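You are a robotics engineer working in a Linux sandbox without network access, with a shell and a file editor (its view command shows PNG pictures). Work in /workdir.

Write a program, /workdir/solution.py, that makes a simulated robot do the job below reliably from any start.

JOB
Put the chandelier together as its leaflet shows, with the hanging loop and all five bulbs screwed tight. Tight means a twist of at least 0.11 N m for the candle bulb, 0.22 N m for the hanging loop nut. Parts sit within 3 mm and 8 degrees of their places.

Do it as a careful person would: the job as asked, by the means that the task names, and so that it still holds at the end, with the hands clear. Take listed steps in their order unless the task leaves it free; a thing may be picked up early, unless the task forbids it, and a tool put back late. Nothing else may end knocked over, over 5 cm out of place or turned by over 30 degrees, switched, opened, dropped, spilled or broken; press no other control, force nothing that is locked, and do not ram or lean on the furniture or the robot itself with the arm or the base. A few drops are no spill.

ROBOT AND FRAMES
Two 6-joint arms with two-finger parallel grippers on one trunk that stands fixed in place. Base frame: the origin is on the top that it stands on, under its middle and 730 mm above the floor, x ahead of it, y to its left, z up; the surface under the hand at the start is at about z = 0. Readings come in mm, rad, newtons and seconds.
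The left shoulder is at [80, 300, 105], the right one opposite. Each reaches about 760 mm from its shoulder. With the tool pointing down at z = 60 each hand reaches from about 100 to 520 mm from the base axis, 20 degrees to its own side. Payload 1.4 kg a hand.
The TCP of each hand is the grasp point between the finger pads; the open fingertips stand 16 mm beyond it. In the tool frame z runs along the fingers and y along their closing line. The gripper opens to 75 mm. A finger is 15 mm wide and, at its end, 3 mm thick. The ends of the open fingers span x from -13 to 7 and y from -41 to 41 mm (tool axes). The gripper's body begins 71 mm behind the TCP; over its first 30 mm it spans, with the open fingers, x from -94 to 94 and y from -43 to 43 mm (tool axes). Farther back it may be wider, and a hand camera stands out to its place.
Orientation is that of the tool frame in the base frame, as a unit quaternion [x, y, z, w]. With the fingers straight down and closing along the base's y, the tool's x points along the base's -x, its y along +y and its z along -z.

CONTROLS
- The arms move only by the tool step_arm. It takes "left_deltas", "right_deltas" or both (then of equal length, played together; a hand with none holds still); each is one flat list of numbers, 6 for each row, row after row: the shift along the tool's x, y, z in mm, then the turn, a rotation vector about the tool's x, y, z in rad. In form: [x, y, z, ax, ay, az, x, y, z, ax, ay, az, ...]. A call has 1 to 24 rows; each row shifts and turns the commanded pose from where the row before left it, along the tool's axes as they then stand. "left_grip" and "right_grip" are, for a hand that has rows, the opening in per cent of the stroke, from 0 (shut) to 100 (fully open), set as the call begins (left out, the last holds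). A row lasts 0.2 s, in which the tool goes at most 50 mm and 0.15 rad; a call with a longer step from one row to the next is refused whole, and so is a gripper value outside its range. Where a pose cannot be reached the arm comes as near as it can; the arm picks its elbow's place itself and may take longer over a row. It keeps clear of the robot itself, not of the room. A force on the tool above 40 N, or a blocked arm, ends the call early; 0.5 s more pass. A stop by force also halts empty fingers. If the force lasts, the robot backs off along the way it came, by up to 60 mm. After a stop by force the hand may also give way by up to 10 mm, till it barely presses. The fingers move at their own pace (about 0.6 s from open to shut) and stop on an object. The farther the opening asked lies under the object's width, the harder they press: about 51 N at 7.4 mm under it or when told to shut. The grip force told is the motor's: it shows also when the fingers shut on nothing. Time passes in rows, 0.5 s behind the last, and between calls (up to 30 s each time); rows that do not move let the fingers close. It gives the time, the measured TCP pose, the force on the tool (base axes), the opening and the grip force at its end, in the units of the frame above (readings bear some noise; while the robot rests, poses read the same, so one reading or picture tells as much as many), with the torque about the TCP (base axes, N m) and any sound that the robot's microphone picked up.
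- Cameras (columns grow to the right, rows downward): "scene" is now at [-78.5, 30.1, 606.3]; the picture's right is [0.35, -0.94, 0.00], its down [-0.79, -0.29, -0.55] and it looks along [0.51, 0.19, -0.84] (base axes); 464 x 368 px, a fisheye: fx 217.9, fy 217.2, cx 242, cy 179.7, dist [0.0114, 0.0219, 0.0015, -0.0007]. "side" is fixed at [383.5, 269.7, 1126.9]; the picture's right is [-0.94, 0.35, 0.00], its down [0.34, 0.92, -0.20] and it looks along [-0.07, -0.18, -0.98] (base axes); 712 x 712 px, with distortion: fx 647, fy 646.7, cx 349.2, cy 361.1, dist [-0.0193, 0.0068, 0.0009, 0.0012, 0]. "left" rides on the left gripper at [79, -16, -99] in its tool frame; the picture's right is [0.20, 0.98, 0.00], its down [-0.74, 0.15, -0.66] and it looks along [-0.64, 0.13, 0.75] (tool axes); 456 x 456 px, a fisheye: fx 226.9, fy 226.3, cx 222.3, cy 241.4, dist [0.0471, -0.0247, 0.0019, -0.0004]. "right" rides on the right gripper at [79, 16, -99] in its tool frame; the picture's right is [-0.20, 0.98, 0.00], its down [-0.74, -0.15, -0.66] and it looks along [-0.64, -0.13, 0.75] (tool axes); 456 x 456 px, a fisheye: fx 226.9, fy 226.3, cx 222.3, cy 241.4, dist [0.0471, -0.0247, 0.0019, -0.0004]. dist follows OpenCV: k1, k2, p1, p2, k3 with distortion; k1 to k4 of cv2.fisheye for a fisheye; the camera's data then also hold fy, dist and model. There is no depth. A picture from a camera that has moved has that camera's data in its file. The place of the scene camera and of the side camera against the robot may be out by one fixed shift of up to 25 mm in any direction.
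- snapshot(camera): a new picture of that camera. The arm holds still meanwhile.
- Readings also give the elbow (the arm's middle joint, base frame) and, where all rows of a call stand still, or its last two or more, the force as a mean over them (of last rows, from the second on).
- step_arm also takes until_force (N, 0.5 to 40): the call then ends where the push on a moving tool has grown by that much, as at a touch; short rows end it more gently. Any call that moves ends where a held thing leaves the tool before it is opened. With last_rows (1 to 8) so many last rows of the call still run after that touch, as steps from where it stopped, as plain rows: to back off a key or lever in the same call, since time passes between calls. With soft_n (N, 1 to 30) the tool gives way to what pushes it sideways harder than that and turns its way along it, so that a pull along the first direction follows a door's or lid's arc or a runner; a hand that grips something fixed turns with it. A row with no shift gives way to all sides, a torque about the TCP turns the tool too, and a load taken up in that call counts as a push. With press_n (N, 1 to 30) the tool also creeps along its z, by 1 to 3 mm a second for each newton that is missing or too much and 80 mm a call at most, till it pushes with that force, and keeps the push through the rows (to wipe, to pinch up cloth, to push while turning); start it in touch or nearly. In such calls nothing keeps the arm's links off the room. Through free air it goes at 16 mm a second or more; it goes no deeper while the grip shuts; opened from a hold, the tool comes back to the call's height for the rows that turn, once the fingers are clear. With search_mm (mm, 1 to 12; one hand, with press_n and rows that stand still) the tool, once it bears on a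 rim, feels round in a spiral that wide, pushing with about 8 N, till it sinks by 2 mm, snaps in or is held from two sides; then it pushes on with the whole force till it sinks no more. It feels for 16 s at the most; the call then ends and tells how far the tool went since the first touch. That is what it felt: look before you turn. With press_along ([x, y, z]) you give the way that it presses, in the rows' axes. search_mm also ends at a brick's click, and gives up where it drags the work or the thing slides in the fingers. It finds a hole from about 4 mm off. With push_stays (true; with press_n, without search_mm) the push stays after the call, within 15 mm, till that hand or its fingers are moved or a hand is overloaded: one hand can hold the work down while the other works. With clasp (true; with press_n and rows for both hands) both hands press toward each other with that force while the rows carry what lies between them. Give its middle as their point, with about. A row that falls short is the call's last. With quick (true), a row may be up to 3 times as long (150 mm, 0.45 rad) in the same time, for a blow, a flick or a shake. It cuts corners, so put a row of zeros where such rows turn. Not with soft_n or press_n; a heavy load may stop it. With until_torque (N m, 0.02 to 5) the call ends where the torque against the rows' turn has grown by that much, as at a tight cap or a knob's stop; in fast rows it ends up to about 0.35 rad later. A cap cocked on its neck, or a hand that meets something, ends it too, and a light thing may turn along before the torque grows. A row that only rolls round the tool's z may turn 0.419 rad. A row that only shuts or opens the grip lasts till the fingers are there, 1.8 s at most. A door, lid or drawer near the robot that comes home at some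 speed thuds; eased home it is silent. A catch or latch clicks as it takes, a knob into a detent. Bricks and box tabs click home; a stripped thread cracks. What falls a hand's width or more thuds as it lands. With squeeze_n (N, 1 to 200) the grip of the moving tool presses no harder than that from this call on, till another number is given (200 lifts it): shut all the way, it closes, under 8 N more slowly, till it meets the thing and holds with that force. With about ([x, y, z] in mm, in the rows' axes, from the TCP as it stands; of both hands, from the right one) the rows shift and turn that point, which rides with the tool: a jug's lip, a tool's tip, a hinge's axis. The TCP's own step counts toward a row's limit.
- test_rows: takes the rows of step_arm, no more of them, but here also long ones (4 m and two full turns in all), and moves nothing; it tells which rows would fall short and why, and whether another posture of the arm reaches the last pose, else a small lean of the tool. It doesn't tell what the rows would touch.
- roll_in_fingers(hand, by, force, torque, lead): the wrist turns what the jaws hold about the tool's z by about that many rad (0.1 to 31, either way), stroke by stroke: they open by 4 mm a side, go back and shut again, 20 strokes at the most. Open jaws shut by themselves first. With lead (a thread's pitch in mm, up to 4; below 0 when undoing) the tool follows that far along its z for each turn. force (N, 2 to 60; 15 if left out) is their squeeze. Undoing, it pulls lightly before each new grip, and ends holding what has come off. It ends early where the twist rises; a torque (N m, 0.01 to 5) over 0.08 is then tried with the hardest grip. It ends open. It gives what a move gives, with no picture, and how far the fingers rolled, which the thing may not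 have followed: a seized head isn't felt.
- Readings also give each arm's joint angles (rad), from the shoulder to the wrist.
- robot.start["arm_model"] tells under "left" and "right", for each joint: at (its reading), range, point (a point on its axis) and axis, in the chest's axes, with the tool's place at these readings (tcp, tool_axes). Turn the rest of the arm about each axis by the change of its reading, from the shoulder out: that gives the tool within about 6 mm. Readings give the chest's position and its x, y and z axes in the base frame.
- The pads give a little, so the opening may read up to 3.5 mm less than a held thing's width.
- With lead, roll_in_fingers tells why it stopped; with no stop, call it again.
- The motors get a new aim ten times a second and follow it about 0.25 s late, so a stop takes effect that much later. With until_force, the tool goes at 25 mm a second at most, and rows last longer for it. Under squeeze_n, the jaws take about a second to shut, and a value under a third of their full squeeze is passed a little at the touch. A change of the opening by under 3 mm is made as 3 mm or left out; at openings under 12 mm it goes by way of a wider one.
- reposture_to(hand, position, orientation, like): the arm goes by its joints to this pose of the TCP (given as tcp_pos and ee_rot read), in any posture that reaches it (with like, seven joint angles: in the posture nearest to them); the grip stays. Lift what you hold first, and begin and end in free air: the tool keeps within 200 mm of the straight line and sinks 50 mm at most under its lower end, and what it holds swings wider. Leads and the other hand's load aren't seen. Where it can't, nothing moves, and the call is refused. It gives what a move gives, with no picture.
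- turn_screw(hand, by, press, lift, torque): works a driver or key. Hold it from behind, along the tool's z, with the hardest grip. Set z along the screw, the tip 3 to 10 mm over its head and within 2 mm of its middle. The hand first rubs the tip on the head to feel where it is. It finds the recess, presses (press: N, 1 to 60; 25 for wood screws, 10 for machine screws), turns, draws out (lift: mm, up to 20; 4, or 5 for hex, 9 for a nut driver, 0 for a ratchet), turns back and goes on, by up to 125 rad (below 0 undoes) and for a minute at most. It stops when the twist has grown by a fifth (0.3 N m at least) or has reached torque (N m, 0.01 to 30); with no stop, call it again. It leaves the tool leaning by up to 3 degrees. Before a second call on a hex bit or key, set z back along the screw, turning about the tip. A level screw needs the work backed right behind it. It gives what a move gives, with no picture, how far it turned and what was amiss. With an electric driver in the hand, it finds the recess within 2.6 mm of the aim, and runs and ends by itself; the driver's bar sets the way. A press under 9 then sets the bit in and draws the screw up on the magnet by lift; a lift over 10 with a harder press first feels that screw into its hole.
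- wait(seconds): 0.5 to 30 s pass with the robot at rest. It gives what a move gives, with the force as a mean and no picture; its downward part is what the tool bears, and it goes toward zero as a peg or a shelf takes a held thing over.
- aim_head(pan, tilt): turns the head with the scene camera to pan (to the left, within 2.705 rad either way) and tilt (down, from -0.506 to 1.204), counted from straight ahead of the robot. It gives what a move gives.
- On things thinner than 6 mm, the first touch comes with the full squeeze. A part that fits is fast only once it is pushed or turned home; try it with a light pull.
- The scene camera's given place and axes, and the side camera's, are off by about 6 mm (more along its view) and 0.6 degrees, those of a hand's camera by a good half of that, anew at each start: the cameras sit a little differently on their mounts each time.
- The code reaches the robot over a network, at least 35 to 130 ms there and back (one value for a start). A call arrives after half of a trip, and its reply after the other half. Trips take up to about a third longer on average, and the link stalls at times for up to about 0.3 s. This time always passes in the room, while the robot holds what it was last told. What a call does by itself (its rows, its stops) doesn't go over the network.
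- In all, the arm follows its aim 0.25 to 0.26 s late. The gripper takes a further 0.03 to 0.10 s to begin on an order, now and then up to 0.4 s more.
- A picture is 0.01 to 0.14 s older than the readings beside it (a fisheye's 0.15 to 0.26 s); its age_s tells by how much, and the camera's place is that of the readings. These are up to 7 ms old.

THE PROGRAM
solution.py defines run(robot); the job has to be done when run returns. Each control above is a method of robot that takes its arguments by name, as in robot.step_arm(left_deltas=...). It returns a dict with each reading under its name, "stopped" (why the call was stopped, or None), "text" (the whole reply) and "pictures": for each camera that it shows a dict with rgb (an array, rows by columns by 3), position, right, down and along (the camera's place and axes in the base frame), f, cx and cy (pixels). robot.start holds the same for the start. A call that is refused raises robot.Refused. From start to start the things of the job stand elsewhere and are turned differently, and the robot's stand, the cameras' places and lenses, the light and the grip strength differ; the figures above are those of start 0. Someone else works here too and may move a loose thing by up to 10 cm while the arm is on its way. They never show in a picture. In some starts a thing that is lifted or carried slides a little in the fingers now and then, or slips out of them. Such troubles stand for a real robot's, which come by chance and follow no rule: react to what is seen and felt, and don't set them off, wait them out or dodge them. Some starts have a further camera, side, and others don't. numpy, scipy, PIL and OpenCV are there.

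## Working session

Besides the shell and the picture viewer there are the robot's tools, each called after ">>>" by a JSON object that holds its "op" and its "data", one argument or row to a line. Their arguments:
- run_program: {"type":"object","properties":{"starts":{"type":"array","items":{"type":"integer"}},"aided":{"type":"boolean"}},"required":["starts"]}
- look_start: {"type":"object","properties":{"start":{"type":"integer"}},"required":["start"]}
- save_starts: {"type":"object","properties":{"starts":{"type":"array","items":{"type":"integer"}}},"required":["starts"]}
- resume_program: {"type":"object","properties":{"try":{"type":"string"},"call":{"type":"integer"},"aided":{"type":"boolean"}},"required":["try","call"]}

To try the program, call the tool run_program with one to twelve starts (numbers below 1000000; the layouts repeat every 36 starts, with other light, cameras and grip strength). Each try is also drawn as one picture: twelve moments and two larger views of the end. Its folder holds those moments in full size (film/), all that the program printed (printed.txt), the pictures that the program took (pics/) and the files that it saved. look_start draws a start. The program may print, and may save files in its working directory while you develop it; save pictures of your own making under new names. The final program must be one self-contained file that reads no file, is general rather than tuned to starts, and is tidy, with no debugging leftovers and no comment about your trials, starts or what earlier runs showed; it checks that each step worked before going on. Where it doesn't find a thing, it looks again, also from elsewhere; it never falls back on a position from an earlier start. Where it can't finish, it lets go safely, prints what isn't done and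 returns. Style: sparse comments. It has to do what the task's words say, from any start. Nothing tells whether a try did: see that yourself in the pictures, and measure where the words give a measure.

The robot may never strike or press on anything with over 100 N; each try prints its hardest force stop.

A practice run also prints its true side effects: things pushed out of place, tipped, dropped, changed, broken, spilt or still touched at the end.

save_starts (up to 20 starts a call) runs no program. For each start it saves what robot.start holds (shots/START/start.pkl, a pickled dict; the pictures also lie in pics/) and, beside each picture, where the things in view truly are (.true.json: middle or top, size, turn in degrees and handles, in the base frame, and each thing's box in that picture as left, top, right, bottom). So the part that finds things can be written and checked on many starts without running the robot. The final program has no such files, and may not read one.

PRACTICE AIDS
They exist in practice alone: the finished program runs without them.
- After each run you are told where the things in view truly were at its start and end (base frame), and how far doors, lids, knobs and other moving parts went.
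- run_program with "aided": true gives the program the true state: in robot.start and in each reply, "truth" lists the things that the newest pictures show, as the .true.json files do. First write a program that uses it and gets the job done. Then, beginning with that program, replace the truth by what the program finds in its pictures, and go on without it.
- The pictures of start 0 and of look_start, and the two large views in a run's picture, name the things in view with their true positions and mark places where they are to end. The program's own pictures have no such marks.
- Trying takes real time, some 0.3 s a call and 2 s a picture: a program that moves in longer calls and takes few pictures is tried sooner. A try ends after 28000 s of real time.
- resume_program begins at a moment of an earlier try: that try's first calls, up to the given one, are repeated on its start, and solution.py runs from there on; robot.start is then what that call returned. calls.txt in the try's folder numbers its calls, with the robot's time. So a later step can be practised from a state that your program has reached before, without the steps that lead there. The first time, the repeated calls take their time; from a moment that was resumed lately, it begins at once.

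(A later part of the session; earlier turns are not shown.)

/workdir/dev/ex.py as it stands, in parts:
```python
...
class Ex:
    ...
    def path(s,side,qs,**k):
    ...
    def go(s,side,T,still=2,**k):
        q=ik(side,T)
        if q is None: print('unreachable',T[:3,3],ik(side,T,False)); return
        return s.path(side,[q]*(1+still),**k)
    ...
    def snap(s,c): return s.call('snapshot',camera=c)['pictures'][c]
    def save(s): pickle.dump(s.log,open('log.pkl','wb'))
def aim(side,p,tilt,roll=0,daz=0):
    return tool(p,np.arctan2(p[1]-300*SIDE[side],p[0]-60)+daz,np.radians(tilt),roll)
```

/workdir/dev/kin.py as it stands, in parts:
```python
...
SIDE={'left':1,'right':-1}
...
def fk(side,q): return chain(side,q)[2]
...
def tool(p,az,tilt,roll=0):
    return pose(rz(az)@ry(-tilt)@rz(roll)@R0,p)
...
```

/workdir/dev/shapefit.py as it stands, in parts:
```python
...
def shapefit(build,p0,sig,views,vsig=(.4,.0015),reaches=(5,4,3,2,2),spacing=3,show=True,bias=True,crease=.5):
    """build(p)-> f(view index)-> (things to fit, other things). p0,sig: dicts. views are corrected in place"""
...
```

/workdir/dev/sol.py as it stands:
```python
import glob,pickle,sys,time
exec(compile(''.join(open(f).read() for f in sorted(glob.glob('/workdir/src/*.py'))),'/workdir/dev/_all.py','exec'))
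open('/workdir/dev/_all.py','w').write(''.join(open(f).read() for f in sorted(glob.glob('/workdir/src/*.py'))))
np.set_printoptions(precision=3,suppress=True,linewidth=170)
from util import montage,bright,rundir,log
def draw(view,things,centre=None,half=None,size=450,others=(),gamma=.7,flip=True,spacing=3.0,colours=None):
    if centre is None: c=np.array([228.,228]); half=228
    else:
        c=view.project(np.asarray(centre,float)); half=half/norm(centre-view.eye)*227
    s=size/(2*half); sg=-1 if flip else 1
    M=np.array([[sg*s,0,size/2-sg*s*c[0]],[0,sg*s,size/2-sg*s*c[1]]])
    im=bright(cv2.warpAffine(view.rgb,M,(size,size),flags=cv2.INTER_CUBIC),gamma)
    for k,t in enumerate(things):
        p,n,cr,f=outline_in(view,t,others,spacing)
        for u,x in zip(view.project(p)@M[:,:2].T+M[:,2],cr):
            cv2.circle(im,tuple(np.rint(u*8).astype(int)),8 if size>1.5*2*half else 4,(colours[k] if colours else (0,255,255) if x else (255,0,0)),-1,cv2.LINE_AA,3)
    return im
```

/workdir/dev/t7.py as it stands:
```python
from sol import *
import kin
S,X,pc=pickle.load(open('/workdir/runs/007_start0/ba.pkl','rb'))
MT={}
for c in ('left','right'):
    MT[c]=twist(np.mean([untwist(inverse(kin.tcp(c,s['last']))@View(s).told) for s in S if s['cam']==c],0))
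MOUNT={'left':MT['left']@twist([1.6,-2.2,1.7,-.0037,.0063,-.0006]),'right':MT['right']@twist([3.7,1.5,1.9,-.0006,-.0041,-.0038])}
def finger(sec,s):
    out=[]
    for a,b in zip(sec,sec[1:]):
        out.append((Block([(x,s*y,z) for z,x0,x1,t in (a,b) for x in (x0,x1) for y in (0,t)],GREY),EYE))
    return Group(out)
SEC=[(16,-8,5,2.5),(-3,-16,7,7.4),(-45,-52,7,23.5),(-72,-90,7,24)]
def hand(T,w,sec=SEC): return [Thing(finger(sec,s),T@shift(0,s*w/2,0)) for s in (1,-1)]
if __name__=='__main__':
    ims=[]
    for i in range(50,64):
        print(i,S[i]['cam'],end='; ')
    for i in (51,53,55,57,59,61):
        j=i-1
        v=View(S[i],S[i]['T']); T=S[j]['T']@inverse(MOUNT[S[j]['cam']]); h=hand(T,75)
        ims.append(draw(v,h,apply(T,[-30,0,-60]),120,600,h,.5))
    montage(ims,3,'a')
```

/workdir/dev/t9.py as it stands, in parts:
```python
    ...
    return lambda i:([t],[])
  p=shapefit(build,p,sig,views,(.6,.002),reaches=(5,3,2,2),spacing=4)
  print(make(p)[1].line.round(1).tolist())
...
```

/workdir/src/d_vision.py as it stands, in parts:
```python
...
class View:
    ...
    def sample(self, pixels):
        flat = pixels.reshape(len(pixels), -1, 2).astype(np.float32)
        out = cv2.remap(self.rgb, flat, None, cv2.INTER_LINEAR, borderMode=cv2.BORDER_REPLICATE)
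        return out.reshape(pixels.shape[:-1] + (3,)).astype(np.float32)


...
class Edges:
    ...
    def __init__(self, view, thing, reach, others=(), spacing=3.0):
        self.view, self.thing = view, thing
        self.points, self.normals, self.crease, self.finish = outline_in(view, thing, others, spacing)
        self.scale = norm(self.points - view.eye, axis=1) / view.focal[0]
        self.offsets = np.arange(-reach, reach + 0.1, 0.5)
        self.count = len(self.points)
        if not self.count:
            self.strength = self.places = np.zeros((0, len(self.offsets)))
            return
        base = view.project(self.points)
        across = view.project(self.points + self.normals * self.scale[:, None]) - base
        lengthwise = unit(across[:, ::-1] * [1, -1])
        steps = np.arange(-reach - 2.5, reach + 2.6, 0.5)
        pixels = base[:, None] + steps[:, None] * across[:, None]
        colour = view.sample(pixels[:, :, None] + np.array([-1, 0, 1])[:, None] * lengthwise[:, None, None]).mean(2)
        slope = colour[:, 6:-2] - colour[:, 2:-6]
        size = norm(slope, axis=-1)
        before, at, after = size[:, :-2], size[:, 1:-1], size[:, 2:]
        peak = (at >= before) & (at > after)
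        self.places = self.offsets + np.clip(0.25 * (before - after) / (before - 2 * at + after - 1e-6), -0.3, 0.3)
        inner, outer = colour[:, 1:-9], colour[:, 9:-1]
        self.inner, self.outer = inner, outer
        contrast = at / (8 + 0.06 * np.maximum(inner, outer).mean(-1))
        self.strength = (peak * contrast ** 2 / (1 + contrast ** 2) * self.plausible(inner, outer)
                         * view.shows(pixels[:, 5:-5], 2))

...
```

View /workdir/view/b.png

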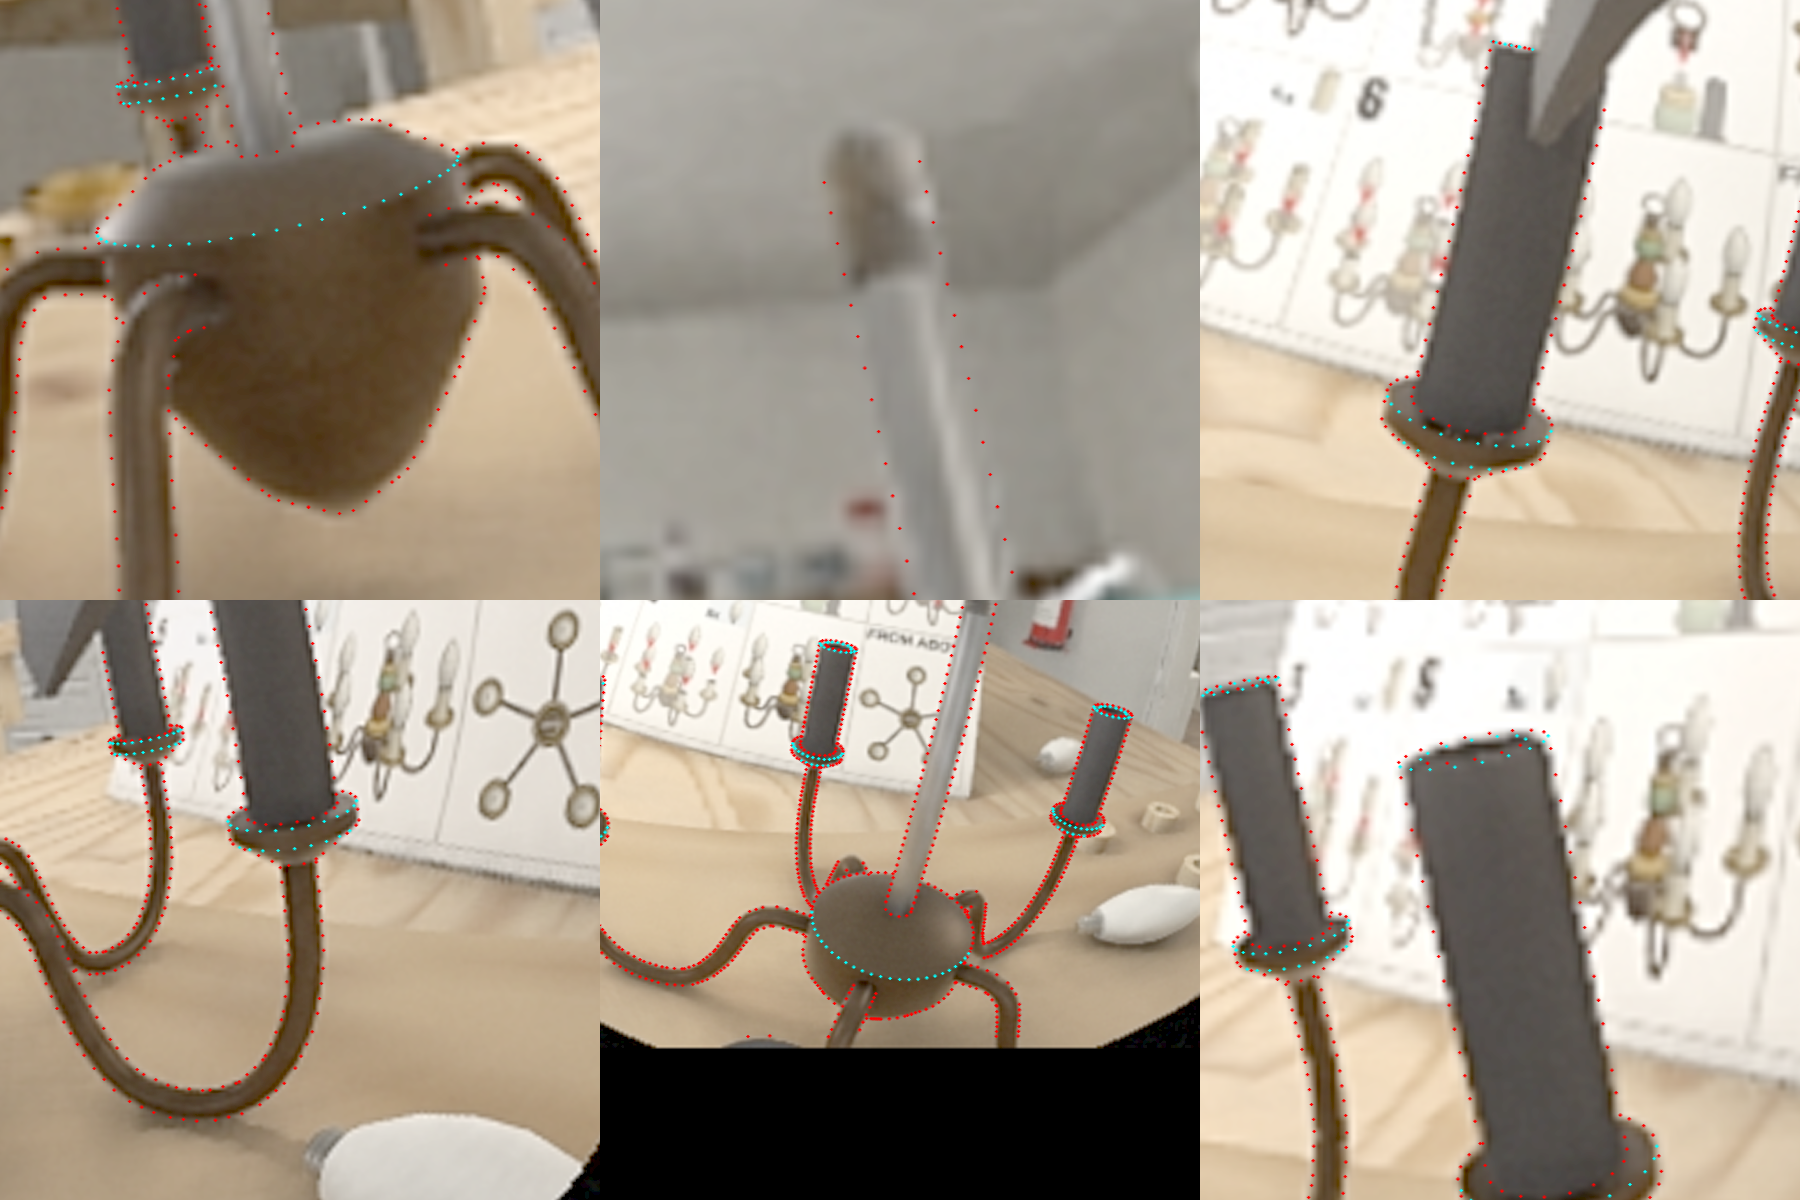

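```bash
cd /workdir; python3 - <<'E'
s=open('src/d_vision.py').read()
s=s.replace('''out = cv2.remap(self.rgb, flat''','''out = cv2.remap(cv2.LUT(self.rgb, LINEAR), flat''').replace(".astype(np.float32)\n\n\nLENS","\n\n\nLINEAR = ((np.arange(256) / 255) ** float(__import__('os').environ.get('GAM',2.2))).astype(np.float32)\nLENS")
s=s.replace('''        self.inner, self.outer = inner, outer
        contrast = at / (8 + 0.06 * np.maximum(inner, outer).mean(-1))''','''        self.inner, self.outer = inner*1000, outer*1000
        contrast = at / (0.004 + 0.22 * np.maximum(inner, outer).mean(-1))''')
open('src/d_vision.py','w').write(s)
E
cd dev; sed -i 's/reaches=(5,3,2,2),spacing=4/reaches=(4,2,2),spacing=5/' t9.py; (GAM=2.2 python3 t9.py | tail -3 | cut -c1-330) & (sleep 2; GAM=1.6 python3 t9.py | tail -3| cut -c1-330); wait
```

```text
reach 2 pts 14365 mean w 0.603 rms 0.209 bias -0.012
fx=385.47, fy=91.13, fz=12.01, fa=0.005, fb=0.000, fc=0.001, rs=9.85, zs=140.62, zc=79.31, zc1=76.66, zc0=69.74, rc0=4.70(±0.3), rst=4.78, zst=206.60(±0.3), th=3.92, h0=10.71(±0.5), r1=12.60, r2=24.00, r3=30.04, z3=47.93(±0.6), z4=68.76, r5=19.26(±0.7), z5=76.06(±0.4), rb=8.42(±0.4), span=122.53, b0=1.13(±0.3), b1=1.22(±0.3), b2
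[[29.3, 59.9], [37.0, 61.8], [44.5, 61.8], [51.3, 55.9], [55.6, 44.2], [59.9, 30.0], [66.3, 17.2], [74.1, 8.1], [84.1, 4.4], [95.0, 4.2], [105.6, 8.3], [114.1, 17.3], [119.9, 30.7], [122.4, 45.9], [122.5, 60.0], [122.5, 70.0]]
reach 2 pts 14875 mean w 0.610 rms 0.207 bias -0.104
fx=385.46, fy=91.12, fz=12.02, fa=0.005, fb=0.000, fc=0.001, rs=9.84, zs=140.67, zc=80.00, zc1=76.67, zc0=69.84, rc0=4.71, rst=4.80, zst=206.63(±0.3), th=3.92, h0=10.80(±0.5), r1=12.49(±0.3), r2=24.03, r3=30.03, z3=48.25(±0.7), z4=68.78, r5=19.32(±0.8), z5=76.04(±0.4), rb=9.03, span=122.53, b0=1.22(±0.3), b1=1.22(±0.3), b2=-0.91
[[29.3, 59.8], [37.0, 61.8], [44.5, 61.8], [51.3, 55.8], [55.6, 44.2], [59.9, 30.0], [66.3, 17.2], [74.1, 8.1], [84.1, 4.4], [95.0, 4.2], [105.6, 8.3], [114.1, 17.3], [119.9, 30.7], [122.4, 45.9], [122.5, 60.0], [122.5, 70.0]]
```

```bash
cd /workdir
cat > solution.py <<'E'
import sys,os; sys.path.insert(0,'/workdir/dev')
from ex import *
def run(robot):
    e=Ex(robot)
    def see(side,r,az,z,t,ro=0,da=0):
        s=SIDE[side]; az=-s*np.radians(az)
        T=tool([60+r*np.cos(az),300*s+r*np.sin(az),z],az-s*np.radians(da),np.radians(t),s*ro)
        if e.go(side,T,still=2): e.snap(side)
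    try:
        for side in SIDE:
            T=fk(side,e.q[side]); T[2,3]=165; e.go(side,T,still=0)
            s=SIDE[side]; e.go(side,aim(side,[280,370*s,270],40),still=0)
        for side in SIDE:
            see(side,230,45,290,42); see(side,330,15,300,50,0,30); see(side,330,15,300,50,1.3,0); see(side,260,70,290,45,-1.0,-25)
            see(side,200,60,175,12); see(side,200,20,170,5); see(side,200,-20,170,5); see(side,200,-60,170,5); see(side,200,-90,170,5)
            see(side,350,-55,180,18); see(side,350,-25,180,18); see(side,350,0,190,20);  see(side,400,-10,200,30,1.5); see(side,300,0,200,20,-1.5)
            see(side,230,0,290,42)
        if os.getcwd().endswith('start0'):
            for side,p in (('left',[400,170,240]),('right',[330,0,240])):
                e.go(side,aim(side,[300,200*SIDE[side],300],45)); e.go(side,aim(side,p,45),still=3); e.snap(side); q0=e.q[side].copy()
                amp=np.array([20,30,30,36,36,30])/1000
                for u in np.r_[np.linspace(.2,1,5),np.linspace(.9,-1,20),np.linspace(-.9,1,20)]:
                    e.path(side,[q0+amp*u]*2); e.snap(side)
                e.go(side,aim(side,[300,200*SIDE[side],300],45)); e.go(side,aim(side,[280,370*SIDE[side],270],40),still=0)
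    finally: e.save()
E
```

```text
(no output)
```

>>> {"op": "run_program", "data": {
  "starts": [0,1,2,7,14,22]
}}

```text
start 0: the program ran to its end; ended at 201 s after 256 calls; force stops 0; side effects: none; picture: runs/008_start0/film.png
truly, at the start (base frame, mm): chandelier frame middle [397.0, 90.0, 115.0], turned -90.0 degrees; brass drip cup middle [485.0, 465.0, 27.0], turned -90.0 degrees; candle sleeve middle [201.0, 173.0, 40.0], turned 144.0 degrees; brass drip cup middle [485.0, 380.0, 27.0], turned -90.0 degrees; candle sleeve middle [227.0, 80.0, 40.0], turned -51.0 degrees; brass drip cup middle [485.0, 295.0, 27.0], turned -90.0 degrees; candle sleeve middle [196.0, 335.0, 40.0], turned 12.0 degrees; brass drip cup middle [400.0, 465.0, 27.0], turned -90.0 degrees; candle sleeve middle [310.0, 383.0, 40.0], turned -50.0 degrees; brass drip cup middle [400.0, 380.0, 27.0], turned -90.0 degrees; candle sleeve middle [274.0, 260.0, 40.0], turned -63.0 degrees; brass column foot middle [164.0, -73.0, 8.0], turned -172.0 degrees; wooden column vase middle [376.0, -356.0, 25.0], turned 25.0 degrees; green column ball middle [523.0, -361.0, 17.0], turned 171.0 degrees; brass column neck middle [233.0, -347.0, 8.0], turned 150.0 degrees; candle bulb middle [162.0, -235.0, 17.0], turned 127.0 degrees
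truly, at the end (base frame, mm): chandelier frame middle [397.0, 90.0, 115.0], turned -90.0 degrees; brass drip cup middle [485.0, 465.0, 27.0], turned -90.0 degrees; candle sleeve middle [201.0, 173.0, 40.0], turned 144.0 degrees; brass drip cup middle [485.0, 380.0, 27.0], turned -90.0 degrees; candle sleeve middle [227.0, 80.0, 40.0], turned -51.0 degrees; brass drip cup middle [485.0, 295.0, 27.0], turned -90.0 degrees; candle sleeve middle [196.0, 335.0, 40.0], turned 12.0 degrees; brass drip cup middle [400.0, 465.0, 27.0], turned -90.0 degrees; candle sleeve middle [310.0, 383.0, 40.0], turned -50.0 degrees; brass drip cup middle [400.0, 380.0, 27.0], turned -90.0 degrees; candle sleeve middle [274.0, 260.0, 40.0], turned -63.0 degrees; brass column foot middle [164.0, -73.0, 8.0], turned -172.0 degrees; wooden column vase middle [376.0, -356.0, 25.0], turned 25.0 degrees; green column ball middle [523.0, -361.0, 17.0], turned 171.0 degrees; brass column neck middle [233.0, -347.0, 8.0], turned 150.0 degrees; candle bulb middle [162.0, -235.0, 17.0], turned 127.0 degrees
unreachable [399.786 291.037 165.   ] [-0.014  0.47  -0.49   0.017 -0.021  0.017]
unreachable [ 398.6   -290.722  165.   ] [ 0.014  0.481 -0.504  0.035  0.023 -0.017]

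start 1: the program ran to its end; ended at 95 s after 66 calls; force stops 0; side effects: none; picture: runs/008_start1/film.png
truly, at the start (base frame, mm): chandelier frame middle [347.0, 140.0, 115.0], turned -90.0 degrees; brass drip cup middle [435.0, 515.0, 27.0], turned -90.0 degrees; candle sleeve middle [463.0, 574.0, 28.0], turned 56.0 degrees; brass drip cup middle [435.0, 430.0, 27.0], turned -90.0 degrees; candle sleeve middle [236.0, 315.0, 40.0], turned 76.0 degrees; brass drip cup middle [435.0, 345.0, 27.0], turned -90.0 degrees; candle sleeve middle [99.0, 461.0, 12.0], turned -86.0 degrees; brass drip cup middle [350.0, 515.0, 27.0], turned -90.0 degrees; candle sleeve middle [375.0, 325.0, 40.0], turned -35.0 degrees; brass drip cup middle [350.0, 430.0, 27.0], turned -90.0 degrees; candle sleeve middle [158.0, 365.0, 40.0], turned -104.0 degrees; brass column foot middle [413.0, -290.0, 17.0], turned 7.0 degrees; wooden column vase middle [92.0, -38.0, 18.0], turned -73.0 degrees; green column ball middle [257.0, -63.0, 29.0], turned -62.0 degrees; brass column neck middle [223.0, -125.0, 20.0], turned -54.0 degrees; candle bulb middle [70.0, -147.0, 17.0], turned -7.0 degrees
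truly, at the end (base frame, mm): chandelier frame middle [347.0, 140.0, 115.0], turned -90.0 degrees; brass drip cup middle [435.0, 515.0, 27.0], turned -90.0 degrees; candle sleeve middle [463.0, 574.0, 28.0], turned 56.0 degrees; brass drip cup middle [435.0, 430.0, 27.0], turned -90.0 degrees; candle sleeve middle [236.0, 315.0, 40.0], turned 76.0 degrees; brass drip cup middle [435.0, 345.0, 27.0], turned -90.0 degrees; candle sleeve middle [99.0, 461.0, 12.0], turned -86.0 degrees; brass drip cup middle [350.0, 515.0, 27.0], turned -90.0 degrees; candle sleeve middle [375.0, 325.0, 40.0], turned -35.0 degrees; brass drip cup middle [350.0, 430.0, 27.0], turned -90.0 degrees; candle sleeve middle [158.0, 365.0, 40.0], turned -104.0 degrees; brass column foot middle [413.0, -290.0, 17.0], turned 7.0 degrees; wooden column vase middle [92.0, -38.0, 18.0], turned -73.0 degrees; green column ball middle [257.0, -63.0, 29.0], turned -62.0 degrees; brass column neck middle [223.0, -125.0, 20.0], turned -54.0 degrees; candle bulb middle [70.0, -147.0, 17.0], turned -7.0 degrees
unreachable [398.67  294.823 165.   ] [-0.003  0.454 -0.468  0.002 -0.021  0.016]
unreachable [ 399.835 -290.861  165.   ] [ 0.014  0.472 -0.493  0.02   0.021 -0.021]

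start 2: the program ran to its end; ended at 95 s after 67 calls; force stops 0; side effects: none; picture: runs/008_start2/film.png
truly, at the start (base frame, mm): chandelier frame middle [397.0, 90.0, 115.0], turned -90.0 degrees; brass drip cup middle [485.0, 465.0, 27.0], turned -90.0 degrees; candle sleeve middle [234.0, 545.0, 12.0], turned -9.0 degrees; brass drip cup middle [485.0, 380.0, 27.0], turned -90.0 degrees; candle sleeve middle [266.0, 467.0, 40.0], turned 64.0 degrees; brass drip cup middle [485.0, 295.0, 27.0], turned -90.0 degrees; candle sleeve middle [387.0, 248.0, 40.0], turned 10.0 degrees; brass drip cup middle [400.0, 465.0, 27.0], turned -90.0 degrees; candle sleeve middle [292.0, 550.0, 12.0], turned 1.0 degrees; brass drip cup middle [400.0, 380.0, 27.0], turned -90.0 degrees; candle sleeve middle [318.0, 298.0, 40.0], turned 121.0 degrees; brass column foot middle [147.0, -231.0, 8.0], turned -128.0 degrees; wooden column vase middle [256.0, -101.0, 37.0], turned 176.0 degrees; green column ball middle [590.0, -307.0, 18.0], turned -140.0 degrees; brass column neck middle [413.0, -354.0, 8.0], turned 156.0 degrees; candle bulb middle [397.0, -89.0, 29.0], turned 88.0 degrees
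truly, at the end (base frame, mm): chandelier frame middle [397.0, 90.0, 115.0], turned -90.0 degrees; brass drip cup middle [485.0, 465.0, 27.0], turned -90.0 degrees; candle sleeve middle [234.0, 545.0, 12.0], turned -9.0 degrees; brass drip cup middle [485.0, 380.0, 27.0], turned -90.0 degrees; candle sleeve middle [266.0, 467.0, 40.0], turned 64.0 degrees; brass drip cup middle [485.0, 295.0, 27.0], turned -90.0 degrees; candle sleeve middle [387.0, 248.0, 40.0], turned 10.0 degrees; brass drip cup middle [400.0, 465.0, 27.0], turned -90.0 degrees; candle sleeve middle [292.0, 550.0, 12.0], turned 1.0 degrees; brass drip cup middle [400.0, 380.0, 27.0], turned -90.0 degrees; candle sleeve middle [318.0, 298.0, 40.0], turned 121.0 degrees; brass column foot middle [147.0, -231.0, 8.0], turned -128.0 degrees; wooden column vase middle [256.0, -101.0, 37.0], turned 176.0 degrees; green column ball middle [590.0, -307.0, 18.0], turned -140.0 degrees; brass column neck middle [413.0, -354.0, 8.0], turned 156.0 degrees; candle bulb middle [397.0, -89.0, 29.0], turned 88.0 degrees
unreachable [ 399.342 -291.214  165.   ] [ 0.012  0.479 -0.501  0.03   0.023 -0.021]

start 7: the program ran to its end; ended at 96 s after 66 calls; force stops 0; side effects: none; picture: runs/008_start7/film.png
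truly, at the start (base frame, mm): chandelier frame middle [397.0, 90.0, 115.0], turned -90.0 degrees; brass drip cup middle [485.0, 465.0, 27.0], turned -90.0 degrees; candle sleeve middle [318.0, 284.0, 40.0], turned -97.0 degrees; brass drip cup middle [485.0, 380.0, 27.0], turned -90.0 degrees; candle sleeve middle [420.0, 248.0, 40.0], turned -18.0 degrees; brass drip cup middle [485.0, 295.0, 27.0], turned -90.0 degrees; candle sleeve middle [430.0, 309.0, 40.0], turned -95.0 degrees; brass drip cup middle [400.0, 465.0, 27.0], turned -90.0 degrees; candle sleeve middle [229.0, 207.0, 40.0], turned 67.0 degrees; brass drip cup middle [400.0, 380.0, 27.0], turned -90.0 degrees; candle sleeve middle [225.0, 274.0, 40.0], turned 168.0 degrees; brass column foot middle [383.0, -90.0, 20.0], turned -150.0 degrees; wooden column vase middle [154.0, -66.0, 25.0], turned 117.0 degrees; green column ball middle [344.0, -362.0, 17.0], turned 4.0 degrees; brass column neck middle [183.0, -236.0, 14.0], turned 3.0 degrees; candle bulb middle [565.0, -209.0, 17.0], turned -41.0 degrees
truly, at the end (base frame, mm): chandelier frame middle [397.0, 90.0, 115.0], turned -90.0 degrees; brass drip cup middle [485.0, 465.0, 27.0], turned -90.0 degrees; candle sleeve middle [318.0, 284.0, 40.0], turned -97.0 degrees; brass drip cup middle [485.0, 380.0, 27.0], turned -90.0 degrees; candle sleeve middle [420.0, 248.0, 40.0], turned -18.0 degrees; brass drip cup middle [485.0, 295.0, 27.0], turned -90.0 degrees; candle sleeve middle [430.0, 309.0, 40.0], turned -95.0 degrees; brass drip cup middle [400.0, 465.0, 27.0], turned -90.0 degrees; candle sleeve middle [229.0, 207.0, 40.0], turned 67.0 degrees; brass drip cup middle [400.0, 380.0, 27.0], turned -90.0 degrees; candle sleeve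 middle [225.0, 274.0, 40.0], turned 168.0 degrees; brass column foot middle [383.0, -90.0, 20.0], turned -150.0 degrees; wooden column vase middle [154.0, -66.0, 25.0], turned 117.0 degrees; green column ball middle [344.0, -362.0, 17.0], turned 4.0 degrees; brass column neck middle [183.0, -236.0, 14.0], turned 3.0 degrees; candle bulb middle [565.0, -209.0, 17.0], turned -41.0 degrees
unreachable [398.562 292.23  165.   ] [-0.012  0.469 -0.488  0.021 -0.018  0.017]
unreachable [ 400.277 -292.807  165.   ] [ 0.01   0.481 -0.505  0.03   0.023  0.   ]

start 14: the program ran to its end; ended at 93 s after 66 calls; force stops 0; side effects: none; picture: runs/008_start14/film.png
truly, at the start (base frame, mm): chandelier frame middle [406.0, 94.0, 115.0], turned -90.0 degrees; brass drip cup middle [493.0, 469.0, 27.0], turned -90.0 degrees; candle sleeve middle [208.0, 344.0, 40.0], turned 80.0 degrees; brass drip cup middle [493.0, 384.0, 27.0], turned -90.0 degrees; candle sleeve middle [241.0, 163.0, 40.0], turned -18.0 degrees; brass drip cup middle [494.0, 299.0, 27.0], turned -90.0 degrees; candle sleeve middle [259.0, 310.0, 40.0], turned 86.0 degrees; brass drip cup middle [408.0, 469.0, 27.0], turned -90.0 degrees; candle sleeve middle [246.0, 465.0, 40.0], turned -54.0 degrees; brass drip cup middle [408.0, 384.0, 27.0], turned -90.0 degrees; candle sleeve middle [216.0, 247.0, 40.0], turned 58.0 degrees; brass column foot middle [566.0, -200.0, 15.0], turned -2.0 degrees; wooden column vase middle [241.0, -350.0, 25.0], turned 115.0 degrees; green column ball middle [249.0, -215.0, 29.0], turned 163.0 degrees; brass column neck middle [195.0, -281.0, 14.0], turned -151.0 degrees; candle bulb middle [345.0, -373.0, 17.0], turned -43.0 degrees
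truly, at the end (base frame, mm): chandelier frame middle [406.0, 94.0, 115.0], turned -90.0 degrees; brass drip cup middle [493.0, 469.0, 27.0], turned -90.0 degrees; candle sleeve middle [208.0, 344.0, 40.0], turned 80.0 degrees; brass drip cup middle [493.0, 384.0, 27.0], turned -90.0 degrees; candle sleeve middle [241.0, 163.0, 40.0], turned -18.0 degrees; brass drip cup middle [494.0, 299.0, 27.0], turned -90.0 degrees; candle sleeve middle [259.0, 310.0, 40.0], turned 86.0 degrees; brass drip cup middle [408.0, 469.0, 27.0], turned -90.0 degrees; candle sleeve middle [246.0, 465.0, 40.0], turned -54.0 degrees; brass drip cup middle [408.0, 384.0, 27.0], turned -90.0 degrees; candle sleeve middle [216.0, 247.0, 40.0], turned 58.0 degrees; brass column foot middle [566.0, -200.0, 15.0], turned -2.0 degrees; wooden column vase middle [241.0, -350.0, 25.0], turned 115.0 degrees; green column ball middle [249.0, -215.0, 29.0], turned 163.0 degrees; brass column neck middle [195.0, -281.0, 14.0], turned -151.0 degrees; candle bulb middle [345.0, -373.0, 17.0], turned -43.0 degrees
unreachable [400.268 292.034 165.   ] [-0.012  0.47  -0.49   0.016 -0.018  0.021]
unreachable [ 398.561 -292.121  165.   ] [ 0.01   0.478 -0.5    0.032  0.023 -0.016]

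start 22: the program ran to its end; ended at 94 s after 66 calls; force stops 0; side effects: none; picture: runs/008_start22/film.png
truly, at the start (base frame, mm): chandelier frame middle [393.0, -45.0, 115.0], turned -94.0 degrees; brass drip cup middle [485.0, 365.0, 27.0], turned -90.0 degrees; candle sleeve middle [139.0, 410.0, 12.0], turned -144.0 degrees; brass drip cup middle [485.0, 280.0, 27.0], turned -90.0 degrees; candle sleeve middle [350.0, 136.0, 40.0], turned -64.0 degrees; brass drip cup middle [485.0, 195.0, 27.0], turned -90.0 degrees; candle sleeve middle [202.0, -5.0, 40.0], turned -58.0 degrees; brass drip cup middle [400.0, 365.0, 27.0], turned -90.0 degrees; candle sleeve middle [444.0, 424.0, 28.0], turned 137.0 degrees; brass drip cup middle [400.0, 280.0, 27.0], turned -90.0 degrees; candle sleeve middle [153.0, 46.0, 12.0], turned -90.0 degrees; brass column foot middle [160.0, -331.0, 8.0], turned 140.0 degrees; wooden column vase middle [526.0, -458.0, 25.0], turned -46.0 degrees; green column ball middle [407.0, -399.0, 29.0], turned -20.0 degrees; brass column neck middle [305.0, -353.0, 20.0], turned -67.0 degrees; candle bulb middle [259.0, -473.0, 17.0], turned -156.0 degrees
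truly, at the end (base frame, mm): chandelier frame middle [393.0, -45.0, 115.0], turned -94.0 degrees; brass drip cup middle [485.0, 365.0, 27.0], turned -90.0 degrees; candle sleeve middle [139.0, 410.0, 12.0], turned -144.0 degrees; brass drip cup middle [485.0, 280.0, 27.0], turned -90.0 degrees; candle sleeve middle [350.0, 136.0, 40.0], turned -64.0 degrees; brass drip cup middle [485.0, 195.0, 27.0], turned -90.0 degrees; candle sleeve middle [202.0, -5.0, 40.0], turned -58.0 degrees; brass drip cup middle [400.0, 365.0, 27.0], turned -90.0 degrees; candle sleeve middle [444.0, 424.0, 28.0], turned 137.0 degrees; brass drip cup middle [400.0, 280.0, 27.0], turned -90.0 degrees; candle sleeve middle [153.0, 46.0, 12.0], turned -90.0 degrees; brass column foot middle [160.0, -331.0, 8.0], turned 140.0 degrees; wooden column vase middle [526.0, -458.0, 25.0], turned -46.0 degrees; green column ball middle [407.0, -399.0, 29.0], turned -20.0 degrees; brass column neck middle [305.0, -353.0, 20.0], turned -67.0 degrees; candle bulb middle [259.0, -473.0, 17.0], turned -156.0 degrees
unreachable [399.984 291.411 165.   ] [-0.014  0.47  -0.49   0.017 -0.019  0.016]
unreachable [ 399.803 -291.976  165.   ] [ 0.01   0.476 -0.499  0.026  0.023 -0.019]
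```

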